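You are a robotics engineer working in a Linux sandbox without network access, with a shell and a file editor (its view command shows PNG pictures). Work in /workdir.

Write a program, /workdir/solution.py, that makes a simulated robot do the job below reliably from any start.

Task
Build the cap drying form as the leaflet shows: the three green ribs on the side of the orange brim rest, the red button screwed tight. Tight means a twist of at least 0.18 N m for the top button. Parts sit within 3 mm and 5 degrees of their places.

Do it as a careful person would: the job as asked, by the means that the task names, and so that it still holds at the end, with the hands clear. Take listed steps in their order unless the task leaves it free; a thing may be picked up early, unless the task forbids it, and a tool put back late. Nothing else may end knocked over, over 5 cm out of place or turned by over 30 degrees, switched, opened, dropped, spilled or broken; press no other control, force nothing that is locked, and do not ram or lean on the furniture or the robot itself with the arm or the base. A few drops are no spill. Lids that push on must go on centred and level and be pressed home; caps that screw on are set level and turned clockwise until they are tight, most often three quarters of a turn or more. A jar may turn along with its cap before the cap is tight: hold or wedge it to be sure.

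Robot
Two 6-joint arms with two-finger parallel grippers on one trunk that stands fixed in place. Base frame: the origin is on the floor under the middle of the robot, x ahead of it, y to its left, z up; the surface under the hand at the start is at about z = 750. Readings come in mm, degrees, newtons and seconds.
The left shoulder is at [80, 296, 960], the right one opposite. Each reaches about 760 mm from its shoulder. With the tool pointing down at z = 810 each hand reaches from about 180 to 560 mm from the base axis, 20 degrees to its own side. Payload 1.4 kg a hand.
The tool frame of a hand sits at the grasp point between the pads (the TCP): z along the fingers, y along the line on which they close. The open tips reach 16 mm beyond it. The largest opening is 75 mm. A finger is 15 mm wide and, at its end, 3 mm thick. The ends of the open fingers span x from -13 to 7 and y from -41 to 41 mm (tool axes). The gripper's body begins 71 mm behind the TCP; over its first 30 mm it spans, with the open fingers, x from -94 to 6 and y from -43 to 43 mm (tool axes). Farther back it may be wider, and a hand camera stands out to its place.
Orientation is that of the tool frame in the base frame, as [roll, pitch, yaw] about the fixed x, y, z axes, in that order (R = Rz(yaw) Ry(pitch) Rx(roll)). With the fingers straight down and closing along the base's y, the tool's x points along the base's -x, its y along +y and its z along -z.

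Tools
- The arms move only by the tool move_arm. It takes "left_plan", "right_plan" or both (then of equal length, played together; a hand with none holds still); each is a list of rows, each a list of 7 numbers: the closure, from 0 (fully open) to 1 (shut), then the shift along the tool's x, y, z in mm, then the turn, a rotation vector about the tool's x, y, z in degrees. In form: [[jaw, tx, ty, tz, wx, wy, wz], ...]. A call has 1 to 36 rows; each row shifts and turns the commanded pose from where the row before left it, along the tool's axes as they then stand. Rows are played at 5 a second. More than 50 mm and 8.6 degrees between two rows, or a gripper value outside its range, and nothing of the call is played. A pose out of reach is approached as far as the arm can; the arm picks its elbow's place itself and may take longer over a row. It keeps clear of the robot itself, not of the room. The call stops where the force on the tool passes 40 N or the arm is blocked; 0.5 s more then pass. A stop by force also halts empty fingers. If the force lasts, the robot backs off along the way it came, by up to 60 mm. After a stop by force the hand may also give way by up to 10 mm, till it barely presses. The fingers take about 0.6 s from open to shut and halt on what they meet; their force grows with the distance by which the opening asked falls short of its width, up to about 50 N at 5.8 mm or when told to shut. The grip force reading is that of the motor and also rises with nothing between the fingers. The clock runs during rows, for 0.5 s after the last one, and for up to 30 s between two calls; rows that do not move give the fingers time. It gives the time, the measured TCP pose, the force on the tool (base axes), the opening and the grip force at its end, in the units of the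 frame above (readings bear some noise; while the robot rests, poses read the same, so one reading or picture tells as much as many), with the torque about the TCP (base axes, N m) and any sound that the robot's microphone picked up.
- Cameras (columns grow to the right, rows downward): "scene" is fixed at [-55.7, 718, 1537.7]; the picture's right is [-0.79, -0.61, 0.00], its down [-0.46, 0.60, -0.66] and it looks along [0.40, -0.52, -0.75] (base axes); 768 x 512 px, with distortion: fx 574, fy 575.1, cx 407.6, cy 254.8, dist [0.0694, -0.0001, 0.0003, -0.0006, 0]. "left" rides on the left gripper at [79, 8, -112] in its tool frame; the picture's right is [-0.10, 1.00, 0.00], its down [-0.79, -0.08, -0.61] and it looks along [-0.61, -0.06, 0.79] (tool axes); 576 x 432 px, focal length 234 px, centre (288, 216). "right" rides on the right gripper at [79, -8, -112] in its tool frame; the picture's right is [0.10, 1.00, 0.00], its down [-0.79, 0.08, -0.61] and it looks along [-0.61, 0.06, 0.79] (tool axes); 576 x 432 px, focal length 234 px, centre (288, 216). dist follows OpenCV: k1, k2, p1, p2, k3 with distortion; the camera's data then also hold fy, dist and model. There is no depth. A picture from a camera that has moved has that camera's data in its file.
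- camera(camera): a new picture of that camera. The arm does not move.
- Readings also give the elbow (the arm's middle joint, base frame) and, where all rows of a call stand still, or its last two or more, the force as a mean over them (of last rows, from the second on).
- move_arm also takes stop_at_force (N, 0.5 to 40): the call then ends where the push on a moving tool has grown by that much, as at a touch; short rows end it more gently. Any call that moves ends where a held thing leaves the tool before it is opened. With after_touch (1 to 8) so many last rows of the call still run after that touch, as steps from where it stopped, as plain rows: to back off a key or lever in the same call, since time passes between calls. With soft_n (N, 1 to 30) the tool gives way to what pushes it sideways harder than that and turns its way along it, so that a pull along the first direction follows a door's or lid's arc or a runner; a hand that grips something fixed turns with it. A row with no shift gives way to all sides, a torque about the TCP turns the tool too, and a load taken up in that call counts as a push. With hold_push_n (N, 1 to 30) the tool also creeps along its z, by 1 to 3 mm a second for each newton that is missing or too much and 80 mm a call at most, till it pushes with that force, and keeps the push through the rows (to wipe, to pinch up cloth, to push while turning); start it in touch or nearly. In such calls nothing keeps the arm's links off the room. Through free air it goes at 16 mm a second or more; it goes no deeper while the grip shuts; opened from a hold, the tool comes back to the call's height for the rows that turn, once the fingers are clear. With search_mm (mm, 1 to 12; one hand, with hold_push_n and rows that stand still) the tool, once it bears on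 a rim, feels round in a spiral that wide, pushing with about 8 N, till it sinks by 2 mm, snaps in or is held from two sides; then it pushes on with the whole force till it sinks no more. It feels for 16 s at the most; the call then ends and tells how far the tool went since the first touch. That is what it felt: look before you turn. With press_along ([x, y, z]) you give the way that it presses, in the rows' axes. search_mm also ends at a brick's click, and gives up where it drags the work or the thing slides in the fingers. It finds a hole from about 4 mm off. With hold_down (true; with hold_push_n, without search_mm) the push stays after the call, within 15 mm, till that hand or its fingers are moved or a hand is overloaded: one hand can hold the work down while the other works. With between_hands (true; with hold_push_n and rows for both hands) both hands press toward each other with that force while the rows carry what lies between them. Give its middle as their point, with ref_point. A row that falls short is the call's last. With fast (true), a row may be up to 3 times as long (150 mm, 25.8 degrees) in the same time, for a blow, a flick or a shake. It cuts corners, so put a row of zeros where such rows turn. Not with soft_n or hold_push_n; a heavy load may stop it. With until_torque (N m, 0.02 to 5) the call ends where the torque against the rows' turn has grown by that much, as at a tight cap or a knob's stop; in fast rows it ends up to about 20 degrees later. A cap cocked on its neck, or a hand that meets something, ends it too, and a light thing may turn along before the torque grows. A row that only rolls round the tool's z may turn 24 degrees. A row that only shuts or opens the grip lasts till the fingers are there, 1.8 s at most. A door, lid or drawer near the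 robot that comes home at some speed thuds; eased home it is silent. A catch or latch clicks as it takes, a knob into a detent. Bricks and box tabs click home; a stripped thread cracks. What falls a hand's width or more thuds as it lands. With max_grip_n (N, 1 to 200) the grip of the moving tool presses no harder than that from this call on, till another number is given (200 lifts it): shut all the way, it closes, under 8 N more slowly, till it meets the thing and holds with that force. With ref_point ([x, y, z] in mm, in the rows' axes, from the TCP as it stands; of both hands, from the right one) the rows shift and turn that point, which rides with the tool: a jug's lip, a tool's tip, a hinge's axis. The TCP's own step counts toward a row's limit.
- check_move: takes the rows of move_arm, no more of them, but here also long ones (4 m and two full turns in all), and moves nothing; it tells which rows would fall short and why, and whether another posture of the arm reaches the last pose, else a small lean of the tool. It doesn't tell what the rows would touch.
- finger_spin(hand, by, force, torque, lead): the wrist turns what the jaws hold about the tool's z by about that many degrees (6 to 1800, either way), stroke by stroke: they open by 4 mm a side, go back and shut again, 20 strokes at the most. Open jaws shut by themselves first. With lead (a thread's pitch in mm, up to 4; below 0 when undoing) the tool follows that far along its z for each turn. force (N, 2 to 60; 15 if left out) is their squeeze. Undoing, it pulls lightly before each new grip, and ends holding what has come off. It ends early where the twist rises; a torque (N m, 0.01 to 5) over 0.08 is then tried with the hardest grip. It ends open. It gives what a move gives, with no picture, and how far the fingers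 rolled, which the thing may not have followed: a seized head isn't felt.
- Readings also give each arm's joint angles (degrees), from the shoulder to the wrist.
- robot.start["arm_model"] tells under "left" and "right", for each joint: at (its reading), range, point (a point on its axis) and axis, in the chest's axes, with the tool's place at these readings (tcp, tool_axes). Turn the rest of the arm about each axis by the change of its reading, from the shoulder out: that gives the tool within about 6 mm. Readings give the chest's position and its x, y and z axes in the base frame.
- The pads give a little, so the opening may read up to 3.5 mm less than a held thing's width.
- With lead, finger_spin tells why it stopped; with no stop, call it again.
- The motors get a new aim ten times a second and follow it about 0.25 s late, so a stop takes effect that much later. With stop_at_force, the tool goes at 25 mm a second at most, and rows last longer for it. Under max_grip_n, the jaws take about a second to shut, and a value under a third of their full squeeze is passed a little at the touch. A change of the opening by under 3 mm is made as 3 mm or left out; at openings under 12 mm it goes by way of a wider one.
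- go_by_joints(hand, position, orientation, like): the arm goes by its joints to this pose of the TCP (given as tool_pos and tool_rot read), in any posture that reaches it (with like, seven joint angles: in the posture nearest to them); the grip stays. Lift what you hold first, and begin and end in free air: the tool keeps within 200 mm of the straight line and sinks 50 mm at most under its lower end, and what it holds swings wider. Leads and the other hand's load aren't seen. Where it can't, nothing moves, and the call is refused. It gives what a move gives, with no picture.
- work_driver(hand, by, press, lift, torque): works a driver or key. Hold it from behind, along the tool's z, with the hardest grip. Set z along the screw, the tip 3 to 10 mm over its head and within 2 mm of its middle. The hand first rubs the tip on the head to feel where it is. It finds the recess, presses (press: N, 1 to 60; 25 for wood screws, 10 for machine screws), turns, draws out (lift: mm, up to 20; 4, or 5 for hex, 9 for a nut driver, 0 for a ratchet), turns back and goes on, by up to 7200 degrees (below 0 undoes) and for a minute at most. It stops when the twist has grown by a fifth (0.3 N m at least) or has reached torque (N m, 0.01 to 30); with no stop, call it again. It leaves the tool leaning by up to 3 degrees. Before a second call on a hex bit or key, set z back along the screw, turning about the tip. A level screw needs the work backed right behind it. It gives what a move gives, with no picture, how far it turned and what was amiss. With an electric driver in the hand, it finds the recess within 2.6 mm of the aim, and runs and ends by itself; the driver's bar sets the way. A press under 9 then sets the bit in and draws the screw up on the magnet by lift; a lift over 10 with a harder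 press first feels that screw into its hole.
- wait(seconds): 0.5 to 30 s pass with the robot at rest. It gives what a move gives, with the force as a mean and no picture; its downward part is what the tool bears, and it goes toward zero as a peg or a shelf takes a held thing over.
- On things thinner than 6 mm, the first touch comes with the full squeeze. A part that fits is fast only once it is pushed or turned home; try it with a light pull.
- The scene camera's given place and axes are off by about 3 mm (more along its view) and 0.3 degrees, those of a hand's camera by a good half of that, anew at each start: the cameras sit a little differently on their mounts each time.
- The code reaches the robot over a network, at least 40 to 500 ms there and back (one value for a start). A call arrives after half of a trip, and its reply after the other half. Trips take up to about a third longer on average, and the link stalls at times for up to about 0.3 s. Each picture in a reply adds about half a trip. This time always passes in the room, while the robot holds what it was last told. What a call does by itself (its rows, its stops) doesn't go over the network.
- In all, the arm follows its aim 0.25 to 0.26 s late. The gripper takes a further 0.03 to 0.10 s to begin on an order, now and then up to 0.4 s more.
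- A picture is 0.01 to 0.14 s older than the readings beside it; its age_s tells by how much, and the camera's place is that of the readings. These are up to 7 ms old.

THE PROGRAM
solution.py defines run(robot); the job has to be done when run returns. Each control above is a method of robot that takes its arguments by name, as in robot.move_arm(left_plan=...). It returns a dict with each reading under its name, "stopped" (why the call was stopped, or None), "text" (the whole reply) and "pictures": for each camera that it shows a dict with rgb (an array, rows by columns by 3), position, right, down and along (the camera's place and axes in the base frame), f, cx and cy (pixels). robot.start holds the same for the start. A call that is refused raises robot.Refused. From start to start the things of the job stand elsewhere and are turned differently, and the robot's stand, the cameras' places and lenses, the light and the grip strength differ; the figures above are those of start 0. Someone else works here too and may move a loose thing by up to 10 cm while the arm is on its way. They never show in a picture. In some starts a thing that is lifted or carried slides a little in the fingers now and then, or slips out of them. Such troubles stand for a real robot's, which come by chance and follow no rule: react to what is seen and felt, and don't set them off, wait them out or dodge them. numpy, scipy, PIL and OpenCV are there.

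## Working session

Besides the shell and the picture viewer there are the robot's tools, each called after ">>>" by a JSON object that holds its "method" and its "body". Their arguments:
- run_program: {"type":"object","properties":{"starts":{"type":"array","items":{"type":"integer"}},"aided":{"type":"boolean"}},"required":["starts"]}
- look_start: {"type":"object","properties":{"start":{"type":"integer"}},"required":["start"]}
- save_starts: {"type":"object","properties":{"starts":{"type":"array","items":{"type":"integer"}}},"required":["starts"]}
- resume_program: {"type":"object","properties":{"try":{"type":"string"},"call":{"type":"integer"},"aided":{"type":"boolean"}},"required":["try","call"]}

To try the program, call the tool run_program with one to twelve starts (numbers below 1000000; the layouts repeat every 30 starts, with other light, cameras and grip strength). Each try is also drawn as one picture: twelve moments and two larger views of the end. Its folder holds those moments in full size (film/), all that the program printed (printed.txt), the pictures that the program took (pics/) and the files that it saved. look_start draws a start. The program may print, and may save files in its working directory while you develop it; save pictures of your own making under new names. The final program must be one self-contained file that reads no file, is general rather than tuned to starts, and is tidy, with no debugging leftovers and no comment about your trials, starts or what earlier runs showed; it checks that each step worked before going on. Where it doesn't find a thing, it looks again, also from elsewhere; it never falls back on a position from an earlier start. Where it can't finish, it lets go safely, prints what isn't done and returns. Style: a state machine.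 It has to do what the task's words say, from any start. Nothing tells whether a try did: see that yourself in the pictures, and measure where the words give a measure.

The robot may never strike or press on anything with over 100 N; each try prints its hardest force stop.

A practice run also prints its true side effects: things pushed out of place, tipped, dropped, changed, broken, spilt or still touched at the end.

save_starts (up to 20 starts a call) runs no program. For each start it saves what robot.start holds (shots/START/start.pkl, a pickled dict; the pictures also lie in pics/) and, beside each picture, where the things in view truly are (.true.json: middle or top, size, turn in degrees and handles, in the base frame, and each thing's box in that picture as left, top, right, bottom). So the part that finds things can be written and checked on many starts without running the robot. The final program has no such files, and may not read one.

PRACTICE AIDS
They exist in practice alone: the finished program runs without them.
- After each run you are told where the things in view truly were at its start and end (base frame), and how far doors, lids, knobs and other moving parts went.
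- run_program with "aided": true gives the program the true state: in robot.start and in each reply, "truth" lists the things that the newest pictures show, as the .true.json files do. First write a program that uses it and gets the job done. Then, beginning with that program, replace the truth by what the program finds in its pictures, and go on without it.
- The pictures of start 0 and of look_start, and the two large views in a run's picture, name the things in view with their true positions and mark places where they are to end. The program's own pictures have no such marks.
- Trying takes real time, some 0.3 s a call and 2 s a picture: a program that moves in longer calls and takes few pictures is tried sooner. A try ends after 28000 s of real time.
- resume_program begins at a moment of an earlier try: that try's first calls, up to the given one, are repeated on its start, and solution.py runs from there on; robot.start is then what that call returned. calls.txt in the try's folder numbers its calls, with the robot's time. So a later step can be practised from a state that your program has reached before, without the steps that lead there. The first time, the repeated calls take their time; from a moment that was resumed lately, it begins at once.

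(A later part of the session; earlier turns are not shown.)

```bash
cd /workdir; ls runs/004_start1 runs/004_start1/*/; cut -c1-330 runs/004_start1/printed.txt | head -130; head -20 runs/004_start1/calls.txt
```

```text
runs/004_start1:
calls.txt
film
film.png
pics
printed.txt
solution.py

runs/004_start1/film/:
00_0s.png
01_5s.png
02_5s.png
03_10s.png
04_16s.png
05_21s.png
06_21s.png
07_26s.png
08_31s.png
09_39s.png
10_39s.png
11_43s.png

runs/004_start1/pics/:
000_left.json
000_left.png
000_right.json
000_right.png
000_scene.json
000_scene.png
050_left.json
050_left.png
054_left.json
054_left.png
['Refused', 'start']
dict_keys(['stopped', 'text', 'clock', 'left_tool_pos', 'left_tool_rot', 'left_force', 'left_torque', 'left_gripper_width', 'left_finger_force', 'left_joint angles', 'left_elbow', 'right_tool_pos', 'right_tool_rot', 'right_force', 'right_torque', 'right_gripper_width', 'right_finger_force', 'right_joint angles', 'right_elbow', '
[0, 0, 0, -20, 0, 0, 0] 1 -> 0.8 [262.3, 73.6, 1029.1] [-178.6, 0.5, 179.8] [-1.5, 0.7, -0.1] 75.0 [] 0.72
clock: 0.8
left_tool_pos: [262.3, 73.6, 1029.1]
left_tool_rot: [-178.6, 0.5, 179.8]
left_force: [-1.5, 0.7, -0.1]
left_torque: [-0.02, -0.03, 0.0]
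left_gripper_width: 75.0
left_finger_force: 0.0
left_joint angles: [42.3, 13.7, 0.0, 77.9, 87.1, 89.3, 42.1]
left_elbow: [121.0, 244.8, 1217.1]
right_tool_pos: [278.1, -186.3, 1010.5]
right_tool_rot: [179.1, 0.5, 179.9]
right_force: [-0.2, -0.2, 0.8]
right_torque: [-0.04, -0.02, -0.01]
right_gripper_width: 75.0
right_finger_force: 0.1
right_joint angles: [23.1, 2.5, 0.0, 95.0, 81.7, 89.4, 23.2]
right_elbow: [89.0, -288.0, 1224.1]
left joints allow a turn about the tool's z of: [20.0, -70.0]
chest position: [0.1, -0.1, 960.3]
chest axes: [[1.0, 0.0, 0.0], [0.0, 1.0, 0.0], [0.0, 0.0, 1.0]]
dict_keys(['stopped', 'text', 'clock', 'left_tool_pos', 'left_tool_rot', 'left_force', 'left_torque', 'left_gripper_width', 'left_finger_force', 'left_joint angles', 'left_elbow', 'right_tool_pos', 'right_tool_rot', 'right_force', 'right_torque', 'right_gripper_width', 'right_finger_force', 'right_joint angles', 'right_elbow', "
[0, 0, 0, 0, 0, 0, 0] 2 -> 1.9 [262.6, 73.4, 1029.1] [-178.6, 0.6, 179.8] [-0.9, 1.8, -0.8] 75.0 [] 0.82
[0, 0, 0, 0, 0, 0, 0] 2 -> 3.1 [262.6, 73.4, 1029.1] [-178.6, 0.6, 179.8] [-0.9, 1.9, -1.0] 75.0 [] 0.88
[0, 0, 0, 0, 0, 0, 0] 2 -> 4.2 [262.6, 73.3, 1029.1] [-178.6, 0.6, 179.8] [-0.4, 0.3, -0.8] 75.0 [] 0.87
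[0, 0, 1, 0, 0, 0, 0] 1 -> 5.1 [262.9, 73.9, 1029.3] [-178.5, 0.6, 179.9] [-0.9, -0.3, -0.4] 75.0 [] 0.74
[0, 0, 1, 0, 0, 0, 0] 1 -> 5.9 [263.2, 74.3, 1029.2] [-178.6, 0.6, 180.0] [-0.9, 0.1, -0.8] 75.0 [] 0.97
[0, 0, 1, 0, 0, 0, 0] 1 -> 6.8 [263.3, 74.3, 1029.3] [-178.5, 0.6, -180.0] [-0.6, 0.2, 0.2] 75.0 [] 0.64
[0, 0, 1, 0, 0, 0, 0] 1 -> 7.7 [263.3, 74.4, 1029.3] [-178.6, 0.6, -180.0] [0.4, 0.3, -0.6] 75.0 [] 0.66
[0, 0, 1, 0, 0, 0, 0] 1 -> 8.6 [263.5, 74.5, 1029.0] [-178.6, 0.6, 179.9] [-0.1, -0.8, 1.0] 75.0 [] 0.69
[0, 0, 1, 0, 0, 0, 0] 1 -> 9.5 [263.5, 75.6, 1028.1] [-178.7, 0.4, 179.9] [-0.4, 0.2, 1.0] 75.0 [] 0.68
[0, 0, -1, 0, 0, 0, 0] 1 -> 10.3 [263.2, 75.3, 1028.2] [-178.7, 0.4, 179.9] [1.3, -0.6, 1.0] 75.0 [] 0.65
[0, 0, -1, 0, 0, 0, 0] 1 -> 11.2 [262.7, 74.9, 1028.1] [-178.7, 0.4, 179.8] [0.4, -0.7, 0.5] 75.0 [] 0.85
[0, 0, -1, 0, 0, 0, 0] 1 -> 12.1 [262.7, 75.1, 1028.0] [-178.8, 0.4, 179.8] [-0.4, 1.5, -0.6] 75.0 [] 0.66
[0, 0, -1, 0, 0, 0, 0] 1 -> 13.0 [262.4, 74.7, 1028.0] [-178.8, 0.4, 179.7] [-0.6, 0.6, -0.5] 75.0 [] 0.69
[0, 0, -1, 0, 0, 0, 0] 1 -> 13.9 [262.3, 74.4, 1027.9] [-178.8, 0.4, 179.7] [-0.9, 1.0, -0.4] 75.0 [] 0.69
[0, 0, -1, 0, 0, 0, 0] 1 -> 14.8 [262.5, 74.3, 1027.9] [-178.8, 0.4, 179.7] [-1.2, 1.2, -1.0] 75.0 [] 0.71
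[0, 1, 0, 0, 0, 0, 0] 1 -> 15.7 [261.9, 73.6, 1028.0] [-178.7, 0.4, 179.8] [-0.2, 1.6, -0.7] 75.0 [] 0.68
[0, 1, 0, 0, 0, 0, 0] 1 -> 16.6 [261.9, 73.6, 1028.0] [-178.7, 0.4, 179.8] [-0.5, 0.9, -1.3] 75.0 [] 0.87
[0, 1, 0, 0, 0, 0, 0] 1 -> 17.4 [261.4, 73.1, 1028.1] [-178.7, 0.4, 179.7] [-0.5, 1.7, -0.4] 75.0 [] 0.64
[0, 1, 0, 0, 0, 0, 0] 1 -> 18.3 [261.4, 73.1, 1028.1] [-178.7, 0.4, 179.7] [-0.5, -0.3, -0.2] 75.0 [] 0.64
[0, 1, 0, 0, 0, 0, 0] 1 -> 19.2 [260.7, 72.5, 1028.2] [-178.7, 0.4, 179.7] [1.1, -1.0, 0.1] 75.0 [] 0.69
[0, 1, 0, 0, 0, 0, 0] 1 -> 20.1 [260.3, 72.8, 1027.7] [-178.8, 0.3, 179.7] [1.5, -0.7, 0.2] 75.0 [] 0.66
[0, -1, 0, 0, 0, 0, 0] 1 -> 20.9 [260.3, 72.9, 1027.8] [-178.8, 0.3, 179.7] [0.5, -0.8, -0.2] 75.0 [] 0.64
[0, -1, 0, 0, 0, 0, 0] 1 -> 21.8 [260.3, 72.9, 1027.8] [-178.8, 0.3, 179.7] [0.5, -0.2, 0.4] 75.0 [] 0.97
[0, -1, 0, 0, 0, 0, 0] 1 -> 22.7 [260.5, 73.1, 1027.8] [-178.8, 0.3, 179.7] [-0.2, 1.5, 0.0] 75.0 [] 0.64
[0, -1, 0, 0, 0, 0, 0] 1 -> 23.5 [260.6, 73.2, 1027.8] [-178.9, 0.3, 179.8] [-0.6, 0.4, -1.0] 75.0 [] 0.67
[0, -1, 0, 0, 0, 0, 0] 1 -> 24.4 [260.7, 73.2, 1027.8] [-178.9, 0.3, 179.8] [-1.9, 0.7, -0.9] 75.0 [] 0.69
[0, -1, 0, 0, 0, 0, 0] 1 -> 25.3 [261.4, 73.2, 1028.0] [-178.8, 0.4, 179.9] [-1.8, 1.0, -1.3] 75.0 [] 0.71
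[0, 0, 0, 1, 0, 0, 0] 1 -> 26.2 [261.9, 73.0, 1027.8] [-178.7, 0.4, 179.9] [-0.2, 0.2, -0.8] 75.0 [] 0.76
[0, 0, 0, 1, 0, 0, 0] 1 -> 27.1 [262.3, 73.2, 1028.0] [-178.7, 0.4, 179.9] [-0.9, -0.1, -0.2] 75.0 [] 0.86
[0, 0, 0, 1, 0, 0, 0] 1 -> 28.0 [262.0, 73.0, 1027.8] [-178.7, 0.4, 179.9] [1.4, -0.6, 0.9] 75.0 [] 0.63
[0, 0, 0, 1, 0, 0, 0] 1 -> 28.8 [262.3, 73.2, 1027.7] [-178.7, 0.4, -180.0] [1.4, -1.1, 1.6] 75.0 [] 0.61
[0, 0, 0, 1, 0, 0, 0] 1 -> 29.7 [261.6, 73.1, 1027.0] [-178.8, 0.3, 179.8] [0.5, -0.7, 0.4] 75.0 [] 0.64
[0, 0, 0, 1, 0, 0, 0] 1 -> 30.6 [261.7, 73.8, 1025.9] [-178.9, 0.2, 179.9] [-1.3, 0.8, 0.0] 75.0 [] 0.63
[0, 0, 0, -1, 0, 0, 0] 1 -> 31.5 [261.6, 73.9, 1026.0] [-178.9, 0.2, 179.9] [-0.4, 0.2, 0.8] 75.0 [] 0.7
[0, 0, 0, -1, 0, 0, 0] 1 -> 32.4 [261.5, 74.0, 1026.0] [-178.9, 0.2, 179.9] [0.0, 0.6, -0.4] 75.0 [] 0.86
[0, 0, 0, -1, 0, 0, 0] 1 -> 33.2 [261.5, 74.1, 1026.0] [-179.0, 0.1, 179.9] [-0.6, 0.2, -0.3] 75.0 [] 0.64
[0, 0, 0, -1, 0, 0, 0] 1 -> 34.1 [261.4, 74.1, 1026.1] [-179.0, 0.1, 179.9] [-0.8, -0.2, -1.5] 75.0 [] 0.62
[0, 0, 0, -1, 0, 0, 0] 1 -> 35.0 [261.3, 74.2, 1026.2] [-179.0, 0.1, 179.9] [-0.9, 0.0, -0.7] 75.0 [] 0.62
[0, 0, 0, -1, 0, 0, 0] 1 -> 35.9 [261.7, 73.5, 1028.0] [-178.8, 0.3, 179.9] [-0.9, 1.7, -0.6] 75.0 [] 0.62
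clock: 38.6
left_tool_pos: [261.9, 73.4, 1028.1]
left_tool_rot: [-178.8, 0.4, 179.9]
left_force: [-0.3, 0.2, -1.2]
left_mean force: [-1.18, 0.76, -0.97]
left_torque: [0.01, -0.01, -0.04]
left_gripper_width: 75.0
left_finger_force: 0.1
left_joint angles: [42.4, 13.9, 0.0, 77.9, 87.1, 89.3, 42.2]
left_elbow: [121.1, 244.0, 1216.0]
right_tool_pos: [278.1, -186.3, 1010.5]
right_tool_rot: [179.1, 0.5, 179.9]
right_force: [-0.3, -1.0, -0.6]
right_mean force: [0.11, -0.03, -0.27]
right_torque: [-0.02, 0.01, -0.01]
right_gripper_width: 75.0
right_finger_force: 0.1
right_joint angles: [23.1, 2.5, 0.0, 95.0, 81.7, 89.4, 23.2]
right_elbow: [89.0, -288.0, 1224.1]
chest position: [0.1, -0.1, 960.3]
chest axes: [[1.0, 0.0, 0.0], [0.0, 1.0, 0.0], [0.0, 0.0, 1.0]]
{'stopped': None, 'text': 'left hand would fall short: row 1 (row 1: joint 4 at its end (1 is at the shoulder); short by 380.0 mm and 0.0 degrees; no clear posture reaches the last pose from here)', 'left hand would fall short': 'row 1 (row 1: joint 4 at its end (1 is at the shoulder); short by 380.0 mm and 0.0 degrees; no clear
0.4258420467376709 taken dict_keys(['stopped', 'text', 'taken', 'truth', 'pictures'])
clock: 40.4
left_tool_pos: [303.7, 299.1, 1029.2]
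left_tool_rot: [179.9, 0.1, -179.9]
left_force: [0.5, -0.8, 0.7]
left_torque: [0.0, -0.03, 0.05]
left_gripper_width: 75.0
left_finger_force: 0.1
left_joint angles: [0.2, 4.2, 0.0, 89.0, 86.7, 90.1, 0.3]
left_elbow: [99.1, 300.1, 1222.9]
right_tool_pos: [278.0, -186.1, 1010.5]
right_tool_rot: [179.1, 0.5, 180.0]
right_force: [-0.4, -0.3, 0.3]
right_torque: [0.02, 0.01, -0.01]
right_gripper_width: 75.0
right_finger_force: 0.2
right_joint angles: [23.1, 2.5, 0.0, 95.0, 81.7, 89.4, 23.2]
right_elbow: [89.0, -288.0, 1224.1]
chest position: [0.1, -0.1, 960.3]
chest axes: [[1.0, 0.0001, 0.0], [-0.0001, 1.0, 0.0], [0.0, 0.0, 1.0]]
[0, 0, 0, 0, 0, 0, 0] 1 -> 41.2 [303.4, 299.1, 1029.2] [179.9, 0.0, -179.9] [2.0, -0.8, 0.0] 75.0 [] 0.65
[1, 0, 0, 0, 0, 0, 0] 1 -> 42.5 [303.4, 299.0, 1029.2] [179.9, 0.0, -180.0] [1.0, -0.5, 1.2] 0.0 [] 0.96
clock: 42.5
left_tool_pos: [303.4, 299.0, 1029.2]
left_tool_rot: [179.9, 0.0, -180.0]
left_force: [1.0, -0.5, 1.2]
left_mean force: [1.33, -0.27, 0.52]
left_torque: [0.0, 0.03, 0.0]
left_gripper_width: 0.0
left_finger_force: 44.7
left_joint angles: [0.3, 4.2, 0.0, 89.0, 86.8, 90.1, 0.3]
left_elbow: [99.1, 300.1, 1222.9]
right_tool_pos: [278.1, -186.3, 1010.5]
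right_tool_rot: [179.1, 0.5, 179.9]
right_force: [-1.0, -0.5, 0.1]
right_mean force: [-0.21, -0.13, -0.09]
right_torque: [0.01, -0.02, -0.02]
right_gripper_width: 75.0
right_finger_force: 0.1
right_joint angles: [23.1, 2.5, 0.0, 95.0, 81.7, 89.4, 23.2]
right_elbow: [89.0, -288.0, 1224.1]
left joints allow a turn about the tool's z of: [120.0, -120.0]
chest position: [0.1, -0.1, 960.3]
chest axes: [[1.0, 0.0, 0.0], [0.0, 1.0, 0.0], [0.0, 0.0, 1.0]]
1 0.8 s move_arm
2 1.9 s move_arm
3 3.1 s move_arm
4 4.2 s move_arm
5 5.1 s move_arm
6 5.9 s move_arm
7 6.8 s move_arm
8 7.7 s move_arm
9 8.6 s move_arm
10 9.5 s move_arm
11 10.3 s move_arm
12 11.2 s move_arm
13 12.1 s move_arm
14 13.0 s move_arm
15 13.9 s move_arm
16 14.8 s move_arm
17 15.7 s move_arm
18 16.6 s move_arm
19 17.4 s move_arm
20 18.3 s move_arm
```

View /workdir/runs/004_start1/film.png

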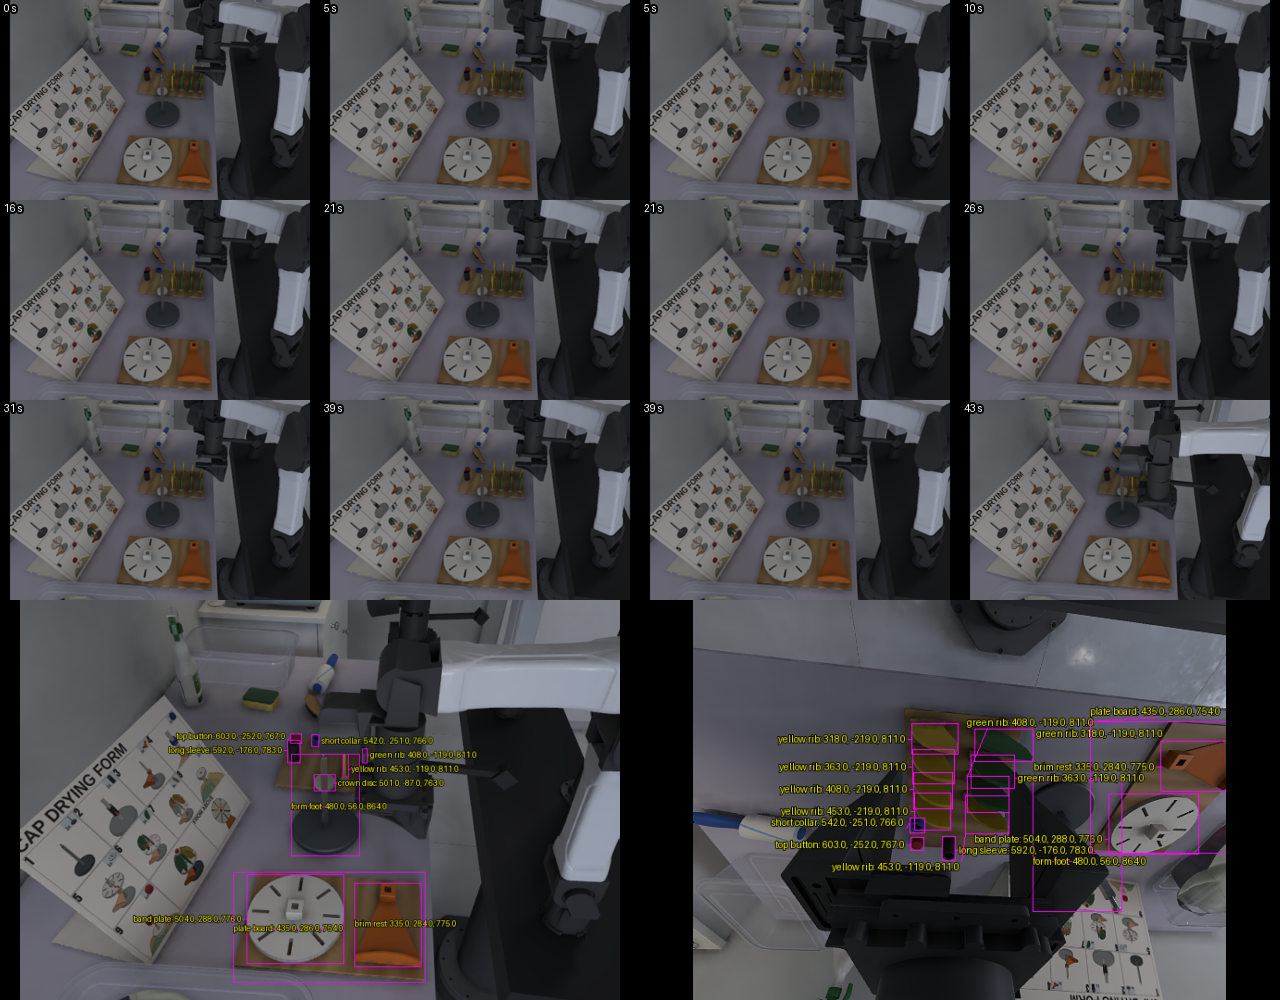

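```bash
mkdir -p /workdir/src /workdir/exp; cd /workdir; cat > exp/base.py <<'E'
import numpy as np, time, pickle, cv2
from scipy.spatial.transform import Rotation as Rot
np.set_printoptions(precision=2,suppress=True,linewidth=200)
SIDE={'left':1,'right':-1}
LO=np.array([-148,-88,2,-88,2,-118.]);HI=np.array([173,118,175,88,178,118.])
def rx(d):
    c,s=np.cos(np.radians(d)),np.sin(np.radians(d));T=np.eye(4);T[1:3,1:3]=[[c,-s],[s,c]];return T
def ry(d):
    c,s=np.cos(np.radians(d)),np.sin(np.radians(d));T=np.eye(4);T[0,0]=T[2,2]=c;T[0,2]=s;T[2,0]=-s;return T
def rz(d):
    c,s=np.cos(np.radians(d)),np.sin(np.radians(d));T=np.eye(4);T[:2,:2]=[[c,-s],[s,c]];return T
def tr(x,y=None,z=None):
    T=np.eye(4);T[:3,3]=x if y is None else (x,y,z);return T
def inv(T):
    o=np.eye(4);o[:3,:3]=T[:3,:3].T;o[:3,3]=-T[:3,:3].T@T[:3,3];return o
FLIP=np.diag([-1.,1,-1,1])
def fk(h,q):
    s=SIDE[h]
    return tr(60,300*s,960)@rz(-s*q[0])@tr(20,0,0)@ry(q[1])@tr(0,0,264)@ry(q[2]-90)@tr(245,0,60)@ry(q[3]-90)@tr(0,0,-74)@rx(s*(q[4]-90))@rz(s*q[5])@tr(-44,0,-166.3)@FLIP
L2=np.hypot(245,60);A2=np.degrees(np.arctan2(60,245))
def ik(h,T):
    s=SIDE[h]
    W=T[:3,3]-166.3*T[:3,2]-44*T[:3,0]-[60,300*s,960]
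    az=np.degrees(np.arctan2(W[1],W[0]))
    M=(rz(-az)@T@FLIP)[:3,:3]
    pitch=np.degrees(np.arctan2(M[0,2],M[2,2]));r6=np.degrees(np.arcsin(np.clip(-M[1,2],-1,1)));r7=np.degrees(np.arctan2(M[1,0],M[1,1]))
    r=np.hypot(W[0],W[1])-20+74*np.sin(np.radians(pitch));z=W[2]+74*np.cos(np.radians(pitch))
    d=np.hypot(r,z);c=(d*d-264**2-L2**2)/(2*264*L2)
    if abs(c)>1: return None
    bend=np.arccos(c)
    q2=np.degrees(np.arctan2(r,z)-np.arctan2(L2*np.sin(bend),264+L2*np.cos(bend)))
    q4=np.degrees(bend)+A2
    return np.array([-s*az,q2,q4,pitch-q2-q4+180,90+s*r6,s*r7])
def ok(q,m=0): return q is not None and (q>=LO+m).all() and (q<=HI-m).all() and q[2]>A2+10
def tool(p,az=0,tilt=0):
    return tr(p)@rz(az)@ry(-tilt)@FLIP
def pose(r,h):
    T=tr(r[h+'_tool_pos']);T[:3,:3]=Rot.from_euler('xyz',r[h+'_tool_rot'],degrees=True).as_matrix();return T
def rvec(T): return Rot.from_matrix(T[:3,:3]).as_rotvec(degrees=True)
def vec6(T): return np.r_[T[:3,3],rvec(T)]
def mat6(v):
    T=tr(v[:3]);T[:3,:3]=Rot.from_rotvec(v[3:],degrees=True).as_matrix();return T
class R:
    def __init__(s,robot):
        s.rb=robot;s.r=robot.start;s.cmd={h:pose(s.r,h) for h in SIDE};s.jaw={h:0. for h in SIDE};s.log=[];s.pics=[]
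    def T(s,h): return pose(s.r,h)
    def q(s,h): return np.array(s.r[h+'_joint angles'])[[0,1,3,4,5,6]]
    def play(s,h,poses,jaw=None,**k):
        if jaw is not None: s.jaw[h]=jaw
        rows=[];c=s.cmd[h]
        for P in poses:
            rows.append([s.jaw[h]]+[float(x) for x in vec6(inv(c)@P)]);c=P
        for i in range(0,len(rows),36):
            s.r=s.rb.move_arm(**{h+'_plan':rows[i:i+36]},**k)
            if s.r['stopped']:
                print('STOP',s.r['stopped']);c=s.T(h);break
        s.cmd[h]=c
        s.log.append((h,c,{k:v for k,v in s.r.items() if k not in('pictures','truth')}))
        return s.r
    def line(s,h,T,step=30,turn=7,**k):
        A=s.cmd[h];w=rvec(inv(A)@T);n=int(max(1,np.ceil(np.linalg.norm(T[:3,3]-A[:3,3])/step),np.ceil(np.linalg.norm(w)/turn)))
        ps=[]
        for i in range(1,n+1):
            P=A@mat6(np.r_[0,0,0,w*i/n]);P[:3,3]=A[:3,3]+(T[:3,3]-A[:3,3])*i/n;ps.append(P)
        bad=[i for i,P in enumerate(ps) if not ok(ik(h,P))]
        if bad: print('UNREACHABLE',h,bad,n,ik(h,ps[bad[-1]]))
        return s.play(h,ps,**k)
    def grip(s,h,jaw,n=2,**k): return s.play(h,[s.cmd[h]]*n,jaw=jaw,**k)
    def sync(s,h):
        T=s.cmd[h]
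        s.r=s.rb.go_by_joints(hand=h,position=T[:3,3].tolist(),orientation=Rot.from_matrix(T[:3,:3]).as_euler('xyz',degrees=True).tolist())
    def pic(s,c,tag=''):
        r=s.rb.camera(camera=c);p=r['pictures'][c]
        s.pics.append(dict(cam=c,tag=tag,pic=p,truth=r.get('truth'),r={k:v for k,v in s.r.items() if k not in('pictures','truth')}));s.truth=r.get('truth');return p
    def save(s): pickle.dump(dict(log=s.log,pics=s.pics),open('log.pkl','wb'))
def find(truth,name,i=0): return [t for t in truth if t['name']==name][i]
E
python3 - <<'E'
import sys;sys.path.insert(0,'/workdir/exp')
from base import *
d=pickle.load(open('/workdir/shots/1/start.pkl','rb'))
for h in SIDE:
    T=pose(d,h);q=ik(h,T);print(q,d[h+'_joint angles'],vec6(inv(fk(h,q))@T))
# max reach radial for tilt / z
for z in (770,810,860,960,1000,1030):
    out=[]
    for tilt in (0,10,20,30,40,50,60):
        rr=[r for r in range(100,800,2) if ok(ik('left',tool([60+r,300,z],0,tilt)),2)]
        out.append(f'{tilt}:{min(rr)}-{max(rr)}' if rr else f'{tilt}:-')
    print(z,out)
E
```

```text
[42.36 13.55 82.94 82.83 89.4  42.16] [42.3, 13.6, 0.0, 82.9, 82.8, 89.3, 42.1] [ 0. -0. -0.  0.  0.  0.]
[23.1   2.46 95.06 81.66 89.37 23.1 ] [23.1, 2.5, 0.0, 95.0, 81.7, 89.4, 23.2] [-0.  0. -0.  0. -0. -0.]
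770 ['0:100-486', '10:100-528', '20:140-572', '30:188-614', '40:232-654', '50:270-690', '60:308-718']
810 ['0:100-482', '10:100-522', '20:100-566', '30:152-610', '40:212-650', '50:262-688', '60:300-720']
860 ['0:100-468', '10:100-512', '20:100-554', '30:100-598', '40:112-642', '50:208-682', '60:280-716']
960 ['0:100-398', '10:100-466', '20:100-514', '30:100-560', '40:100-608', '50:100-654', '60:154-694']
1000 ['0:110-338', '10:100-428', '20:100-490', '30:100-538', '40:100-588', '50:100-636', '60:124-680']
1030 ['0:-', '10:126-386', '20:100-466', '30:100-518', '40:100-570', '50:100-620', '60:124-666']
```

```bash
cd /workdir; cat > exp/e1.py <<'E'
def run(robot):
    a=R(robot);L='left';Rr='right'
    tt=robot.start['truth']
    def c(n,i=0): return np.array(find(tt,n,i)['centre'])
    def az(h,p): return np.degrees(np.arctan2(p[1]-300*SIDE[h],p[0]-60))
    def view(h,p,azim,tilt,off,tag,scene=False):
        T=tool(p,azim,tilt)@tr(*[-o for o in off])
        a.line(h,T);a.pic(h,tag)
        if scene: a.pic('scene',tag)
    a.sync(L);a.sync(Rr)
    # brim
    hub=c('brim rest')+[0,-60,15]
    a.line(L,tool([300,250,1000],0,10))
    view(L,hub,0,0,(15,0,45),'hub')
    view(L,hub,-40,30,(15,0,45),'hub2',True)
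    view(L,c('brim rest'),0,50,(15,0,90),'brim side')
    view(L,c('brim rest')+[0,40,0],60,10,(15,0,60),'brim lip',True)
    a.line(L,tool([380,290,900],0,20))
    view(L,c('band plate')+[0,0,18],0,20,(20,0,45),'plate',True)
    view(L,c('band plate')+[-55,0,-5],0,0,(20,0,40),'slot')
    a.line(L,tool([380,270,1020],0,30))
    top=c('form foot')+[0,0,113]
    view(L,top,az(L,top),30,(10,0,35),'post',True)
    view(L,top,az(L,top),60,(10,0,35),'post2',True)
    view(L,top+[0,0,-150],az(L,top),60,(10,0,60),'post3',True)
    a.line(L,tool([330,200,1000],-20,40))
    a.line(L,tool([300,330,1000],0,20))
    # right
    h=Rr
    a.line(h,tool([400,-200,950],10,20))
    for n,off in (('long sleeve',(10,0,50)),('short collar',(10,0,45)),('top button',(10,0,45)),('crown disc',(10,0,45))):
        p=c(n);view(h,p,az(h,p),28,off,n)
        a.line(h,tr(0,0,70)@a.cmd[h])
    a.line(h,tool([300,-200,950],10,10))
    view(h,c('yellow rib',1),0,0,(10,0,90),'rib')
    view(h,c('yellow rib',1)+[-20,0,0],0,35,(10,0,70),'rib2',True)
    view(h,c('yellow rib',1)+[-20,0,0],0,55,(10,0,70),'rib3',True)
    view(h,c('green rib',0)+[-20,0,0],0,45,(10,0,70),'rib4',True)
    a.line(h,tool([300,-200,950],10,10))
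    view(h,c('green rib',1),70,10,(10,0,85),'rib5',True)
    a.line(h,tool([300,-200,950],10,10))
    a.grip(h,1.0);a.pic(h,'shut');a.pic('scene','shut')
    a.save()
E
cat exp/base.py exp/e1.py > solution.py
```

```text
(no output)
```

>>> {"method": "run_program", "body": {"starts": [1], "aided": true}}

```text
start 1: the program ran to its end; ended at 68 s after 64 calls; force stops 0; side effects: none; picture: runs/005_start1/film.png
truly, at the start (base frame, mm): form foot middle [480.0, 56.0, 864.0], turned 16.0 degrees; long sleeve middle [592.0, -176.0, 783.0], turned 48.0 degrees; brim rest middle [335.0, 284.0, 775.0], turned -178.0 degrees; short collar middle [542.0, -251.0, 766.0], turned -96.0 degrees; band plate middle [504.0, 288.0, 776.0], turned -88.0 degrees; crown disc middle [501.0, -87.0, 763.0], turned 16.0 degrees; green rib middle [318.0, -119.0, 811.0], turned -90.0 degrees; green rib middle [363.0, -119.0, 811.0], turned -90.0 degrees; green rib middle [408.0, -119.0, 811.0], turned -90.0 degrees; yellow rib middle [453.0, -119.0, 811.0], turned -90.0 degrees; yellow rib middle [318.0, -219.0, 811.0], turned -90.0 degrees; yellow rib middle [363.0, -219.0, 811.0], turned -90.0 degrees; yellow rib middle [408.0, -219.0, 811.0], turned -90.0 degrees; yellow rib middle [453.0, -219.0, 811.0], turned -90.0 degrees; top button middle [603.0, -252.0, 767.0], turned -90.0 degrees; rib board middle [460.0, -170.0, 760.0], turned -90.0 degrees
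truly, at the end (base frame, mm): form foot middle [480.0, 56.0, 864.0], turned 16.0 degrees; long sleeve middle [592.0, -176.0, 783.0], turned 48.0 degrees; brim rest middle [335.0, 284.0, 775.0], turned -178.0 degrees; short collar middle [542.0, -251.0, 766.0], turned -96.0 degrees; band plate middle [503.0, 288.0, 776.0], turned -88.0 degrees; crown disc middle [501.0, -87.0, 763.0], turned 16.0 degrees; green rib middle [318.0, -119.0, 811.0], turned -90.0 degrees; green rib middle [363.0, -119.0, 811.0], turned -90.0 degrees; green rib middle [408.0, -119.0, 811.0], turned -90.0 degrees; yellow rib middle [443.0, -119.0, 811.0], turned -90.0 degrees; yellow rib middle [318.0, -219.0, 811.0], turned -90.0 degrees; yellow rib middle [363.0, -219.0, 811.0], turned -90.0 degrees; yellow rib middle [408.0, -219.0, 811.0], turned -90.0 degrees; yellow rib middle [453.0, -219.0, 811.0], turned -90.0 degrees; top button middle [603.0, -252.0, 767.0], turned -90.0 degrees; rib board middle [460.0, -170.0, 760.0], turned -90.0 degrees
UNREACHABLE left [6] 7 [  7.81 -43.27 175.3   -1.77  95.98   5.04]
```

```bash
cd /workdir; ls runs/005_start1; cat > exp/mont.py <<'E'
import cv2, numpy as np
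def bright(im):
    im=im.astype(np.float32);return np.clip(255*(im/np.percentile(im,99.5))**0.75,0,255).astype(np.uint8)
def mont(ims,cols,path,labels=None):
    h=max(i.shape[0] for i in ims);w=max(i.shape[1] for i in ims);rows=(len(ims)+cols-1)//cols
    o=np.zeros((rows*h,cols*w,3),np.uint8)
    for k,i in enumerate(ims):
        y,x=k//cols*h,k%cols*w;o[y:y+i.shape[0],x:x+i.shape[1]]=i
        if labels: cv2.putText(o,str(labels[k]),(x+4,y+16),0,0.55,(255,255,0),1)
    cv2.imwrite(path,o[:,:,::-1])
def crop(im,x0,y0,x1,y1,f): return cv2.resize(im[y0:y1,x0:x1],None,fx=f,fy=f,interpolation=cv2.INTER_CUBIC)
E
python3 - <<'E'
import sys;sys.path.insert(0,'/workdir/exp')
from base import *;from mont import *
d=pickle.load(open('/workdir/runs/005_start1/log.pkl','rb'))
P=[p for p in d['pics'] if p['cam']=='left']
mont([bright(crop(p['pic']['rgb'],88,0,488,330,1.35)) for p in P],3,'/workdir/v/a.png',[p['tag'] for p in P])
P=[p for p in d['pics'] if p['cam']=='right']
mont([bright(crop(p['pic']['rgb'],88,0,488,330,1.35)) for p in P[:9]],3,'/workdir/v/b.png',[p['tag'] for p in P])
E
```

```text
calls.txt
film
film.png
log.pkl
pics
printed.txt
solution.py
```

View /workdir/v/a.png

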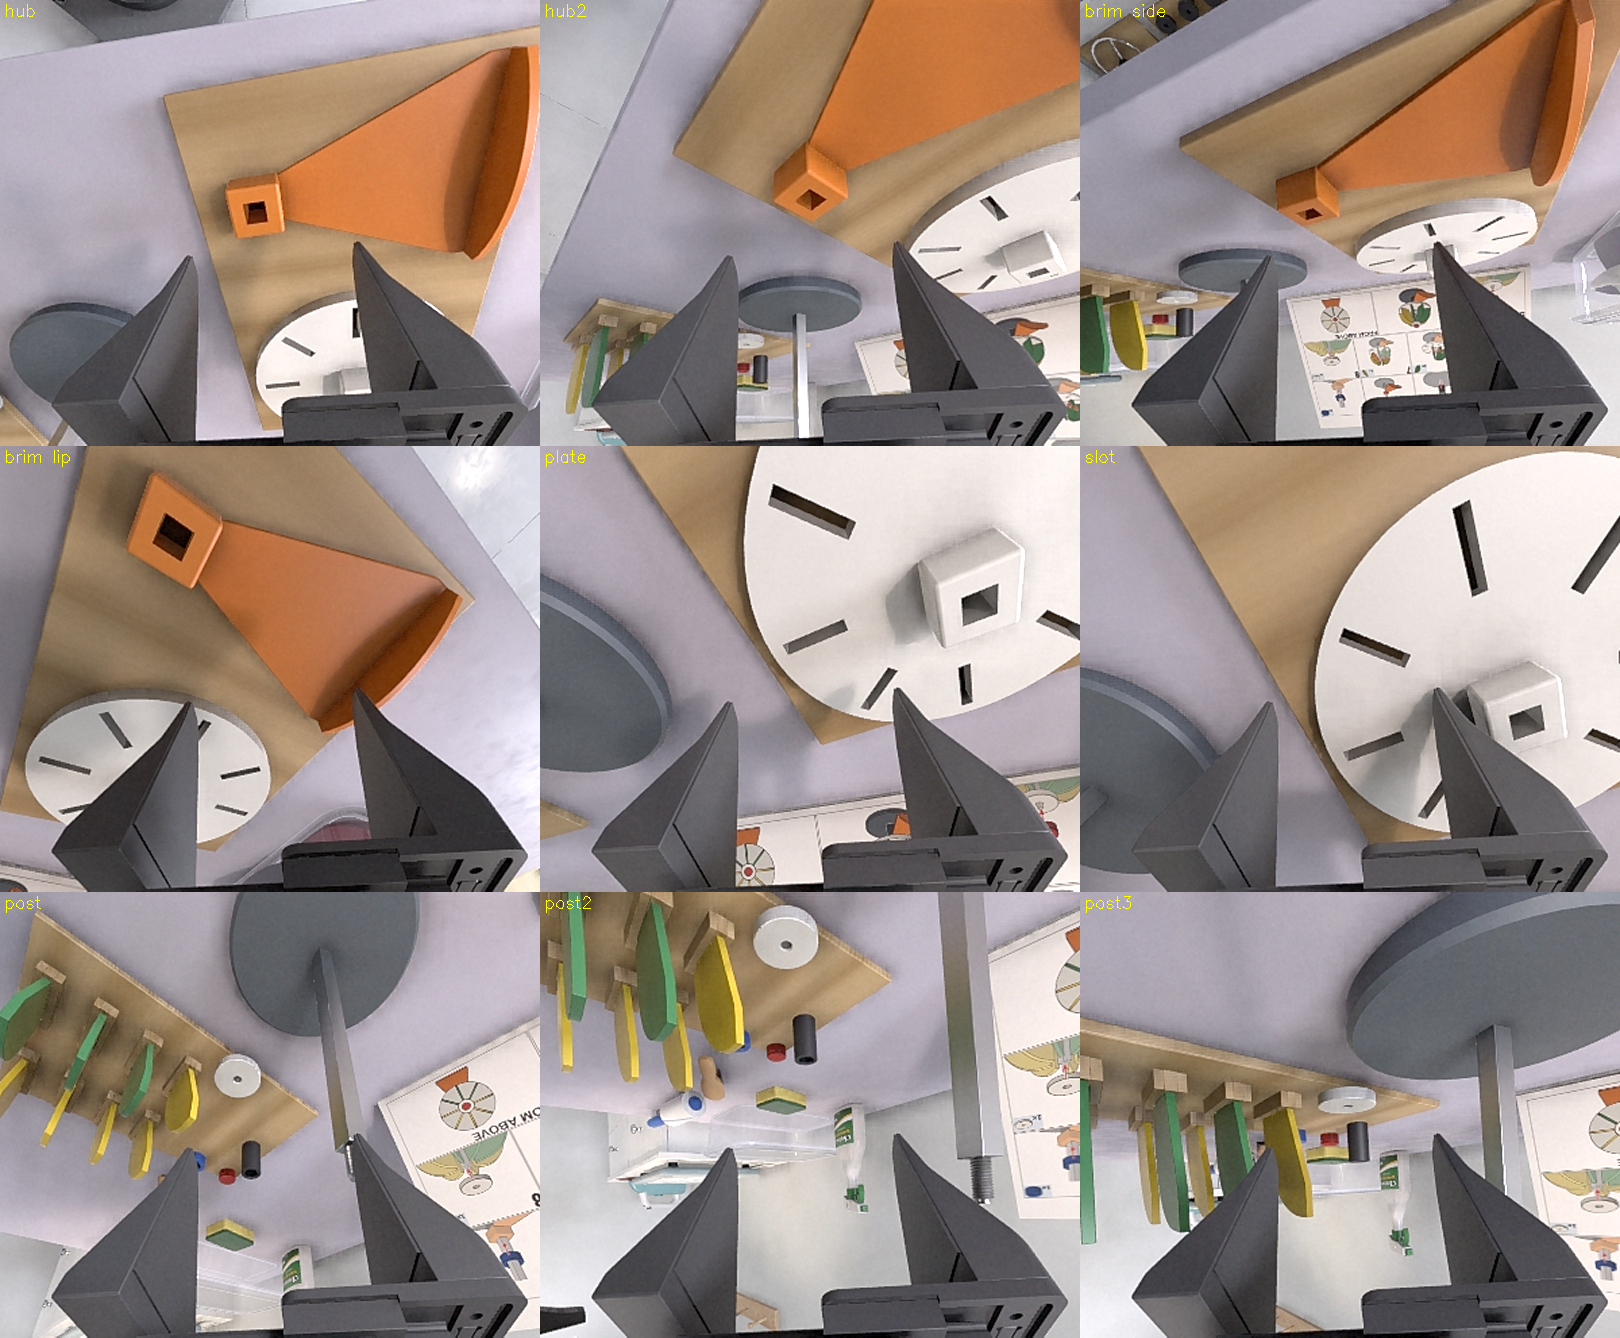

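View /workdir/v/b.png

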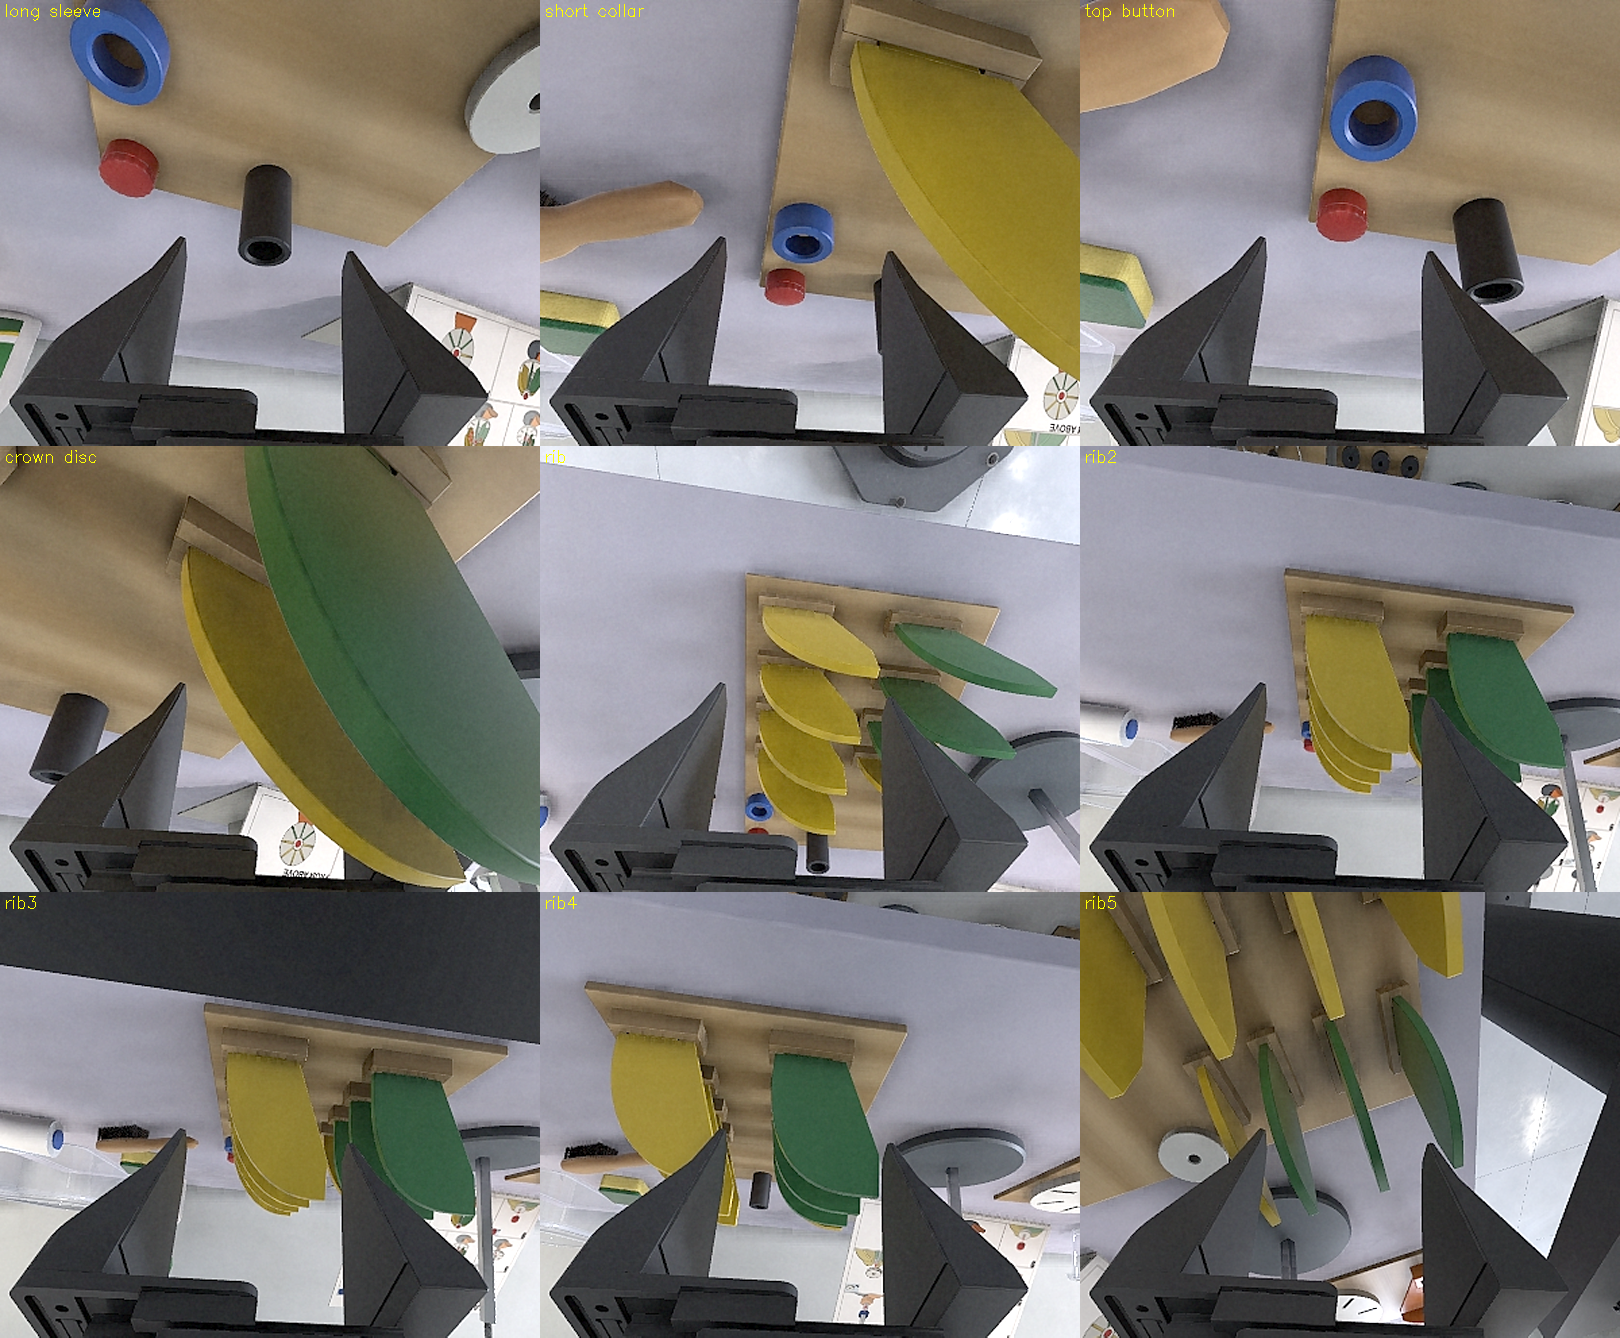

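```bash
cd /workdir; python3 - <<'E'
import sys;sys.path.insert(0,'/workdir/exp')
from base import *;from mont import *
d=pickle.load(open('/workdir/runs/005_start1/log.pkl','rb'))
for h,c,r in d['log']:
    T=pose(r,h);q=ik(h,c)
    print(h[0],c[:3,3],T[:3,3]-c[:3,3],rvec(inv(c)@T),None if q is None else ik(h,T)-q,[l for l in r['text'].split('\n') if 'short' in l or 'sound' in l or 'note' in l])
print([ (t['centre'],t['tilt']) for t in d['pics'][-1]['truth'] if t['name']=='yellow rib'])
P=[p for p in d['pics'] if p['cam']=='scene']
mont([bright(crop(p['pic']['rgb'],300,0,768,400,1.15)) for p in P[:9]],3,'/workdir/v/a.png',[p['tag'] for p in P])
E
```

```text
l [ 300.  250. 1000.] [0.  0.1 0. ] [-0.2  0.8  0. ] [ 0.    0.75 -0.67  0.74  0.04  0.03] []
l [350. 224. 835.] [-6.   4.8  1.7] [-0.5  0.5  0.3] [-0.34 -0.97  1.08  0.48  0.38 -0.64] []
l [327.72 230.11 836.47] [-0.52  0.19 -0.67] [-0.05  1.   -0.44] [ 0.28  0.59 -0.71  0.96  0.61  0.48] []
l [275.7  284.   844.34] [ 20.   -21.7   -3.04] [10.44  7.71 12.23] [ -0.63  18.11 -10.01  -0.18 -10.71 -12.64] ["left hand out of reach, approached as far as the arm can: row 5 (row 5: the arm would meet the robot's body; short by 8.0 mm and 4.0 degrees)"]
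l [337.18 327.77 836.69] [ 27.52 -39.07  -7.49] [-4.32  1.15 16.9 ] [ 10.06  11.47 -13.02   7.22   2.59  -6.08] []
l [380. 290. 900.] [ 21.9 -48.3 -23.2] [ 2.13  8.09 14.68] [  8.87  14.23 -12.61   6.65   0.48  -6.03] []
l [507.4  288.   843.13] [ 12.   -78.5  -30.33] [ 2.47  6.18 15.25] [ 10.33  12.64 -15.31   9.06   0.65  -5.27] []
l [469. 288. 811.] [  9.9 -69.9 -23.9] [-2.19  6.49 15.36] [ 10.53  14.35 -19.9   12.17   1.68  -4.75] []
l [ 380.  270. 1020.] [ 38.4 -56.3 -17.9] [ 5.15  7.1  14.56] [  8.1   16.61 -14.93   5.53  -1.79  -7.03] []
l [ 472.36   60.44 1012.31] [-29.26 -45.04 -25.81] [ 5.25  9.98 10.82] [  6.2   12.25 -16.32  14.18  -2.16  -5.4 ] []
l [ 458.11   68.71 1003.16] [-22.41 -69.51 -36.66] [13.41  8.26  6.76] [ 6.1  10.56 -9.27  7.19 -8.08 -3.95] []
l [439.39  79.59 865.66] [-34.69 -59.59 -25.06] [13.47  7.26  6.7 ] [ 6.32  5.25 -6.71  8.92 -7.98 -3.73] []
l [ 330.  200. 1000.] [ 11.7 -44.  -20.1] [10.28  8.54 11.64] [ 4.16 14.28 -9.11  3.88 -7.23 -8.82] []
l [ 300.  330. 1000.] [ 47.6 -43.6  -5.8] [ 3.19  6.88 15.24] [ 11.3   16.22 -13.49   4.22   1.18  -4.65] []
r [ 400. -200.  950.] [-0.5  2.8  5.3] [-0.46 -0.5   0.37] [ 0.24 -0.55 -0.48  0.49 -0.32  0.57] []
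r [ 577.74 -179.32  831.84] [-3.04  1.32  3.56] [0.4  0.2  0.37] [ 0.33 -0.72  0.39  0.53  0.55  0.67] []
r [ 577.74 -179.32  901.84] [ -1.94   0.52 -12.74] [0.25 1.2  0.28] [ 0.17  1.12  0.6  -0.52  0.32  0.44] []
r [ 529.77 -252.24  810.43] [-2.17  1.24 -6.33] [ 0.16  1.1  -0.09] [ 0.26  1.01 -0.46  0.55  0.27  0.15] []
r [ 529.77 -252.24  880.43] [-3.07  1.24 -8.83] [ 0.16  0.8  -0.09] [ 0.27  0.6   0.92 -0.72  0.28  0.16] []
r [ 590.75 -253.08  811.43] [-4.15  2.38  4.17] [ 0.14  0.3  -0.31] [ 0.39 -1.02  0.78  0.54  0.32  0.04] []
r [ 590.75 -253.08  881.43] [ -1.75   2.08 -11.53] [ 0.14  1.   -0.31] [ 0.33  1.07  0.46 -0.54  0.29 -0.01] []
r [489.93 -92.35 807.43] [-1.33 -2.15 -6.23] [-0.02  1.1   0.34] [-0.22  0.98 -0.46  0.58 -0.13  0.14] []
r [489.93 -92.35 877.43] [-1.83 -0.75 -8.03] [-0.16  0.8   0.07] [-0.05  0.75  0.48 -0.43 -0.19  0.02] []
r [ 300. -200.  950.] [ 3.7  3.4 -1.7] [-0.44 -0.2  -0.79] [ 0.25  0.84 -0.42 -0.69 -0.35 -0.55] []
r [ 328. -219.  901.] [-1.2 -0.1  0.6] [ 0.4 -0.4 -0.9] [ 0.41 -0.52  0.44 -0.21  0.49 -0.49] []
r [ 266.04 -219.    874.08] [ 0.16 -1.3   0.92] [-0.11  0.9  -0.16] [-0.89  0.45 -0.76  0.9  -0.93 -0.73] []
r [ 246.4  -219.    859.34] [ 9.2  -1.3   8.46] [ 0.02 10.8  -0.07] [-11.37   9.11  -9.93   6.75 -12.82  -4.47] ["right hand out of reach, approached as far as the arm can: row 2 (row 2: the arm would meet the robot's body; short by 4.0 mm and 3.0 degrees)"]
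r [ 255.57 -119.    867.57] [13.33 -1.    5.83] [-0.57  9.5   0.46] [ -8.7    2.84  -7.31   6.76 -11.2   -5.01] []
r [ 300. -200.  950.] [24.6 -0.7 -4.2] [-1.5   9.1   0.12] [ -3.5   13.11 -12.47   8.04  -3.41  -3.32] []
r [ 361.32 -123.62  896.45] [ 14.08  -4.18 -10.25] [-9.13  3.74  2.2 ] [ -3.79  11.12 -13.08  11.31  -4.93  -2.96] []
r [ 300. -200.  950.] [28.1  3.5 -5. ] [-2.65  9.51 -0.38] [ -3.5   14.4  -13.76   8.3   -4.57  -3.92] []
r [ 300. -200.  950.] [26.7  2.2 -5.1] [-2.09  9.9   0.18] [ -3.49  14.42 -13.71   8.67  -4.12  -3.31] []
[([443.0, -119.0, 811.0], 13), ([318.0, -219.0, 811.0], 0), ([363.0, -219.0, 811.0], 0), ([408.0, -219.0, 811.0], 0), ([453.0, -219.0, 811.0], 0)]
```

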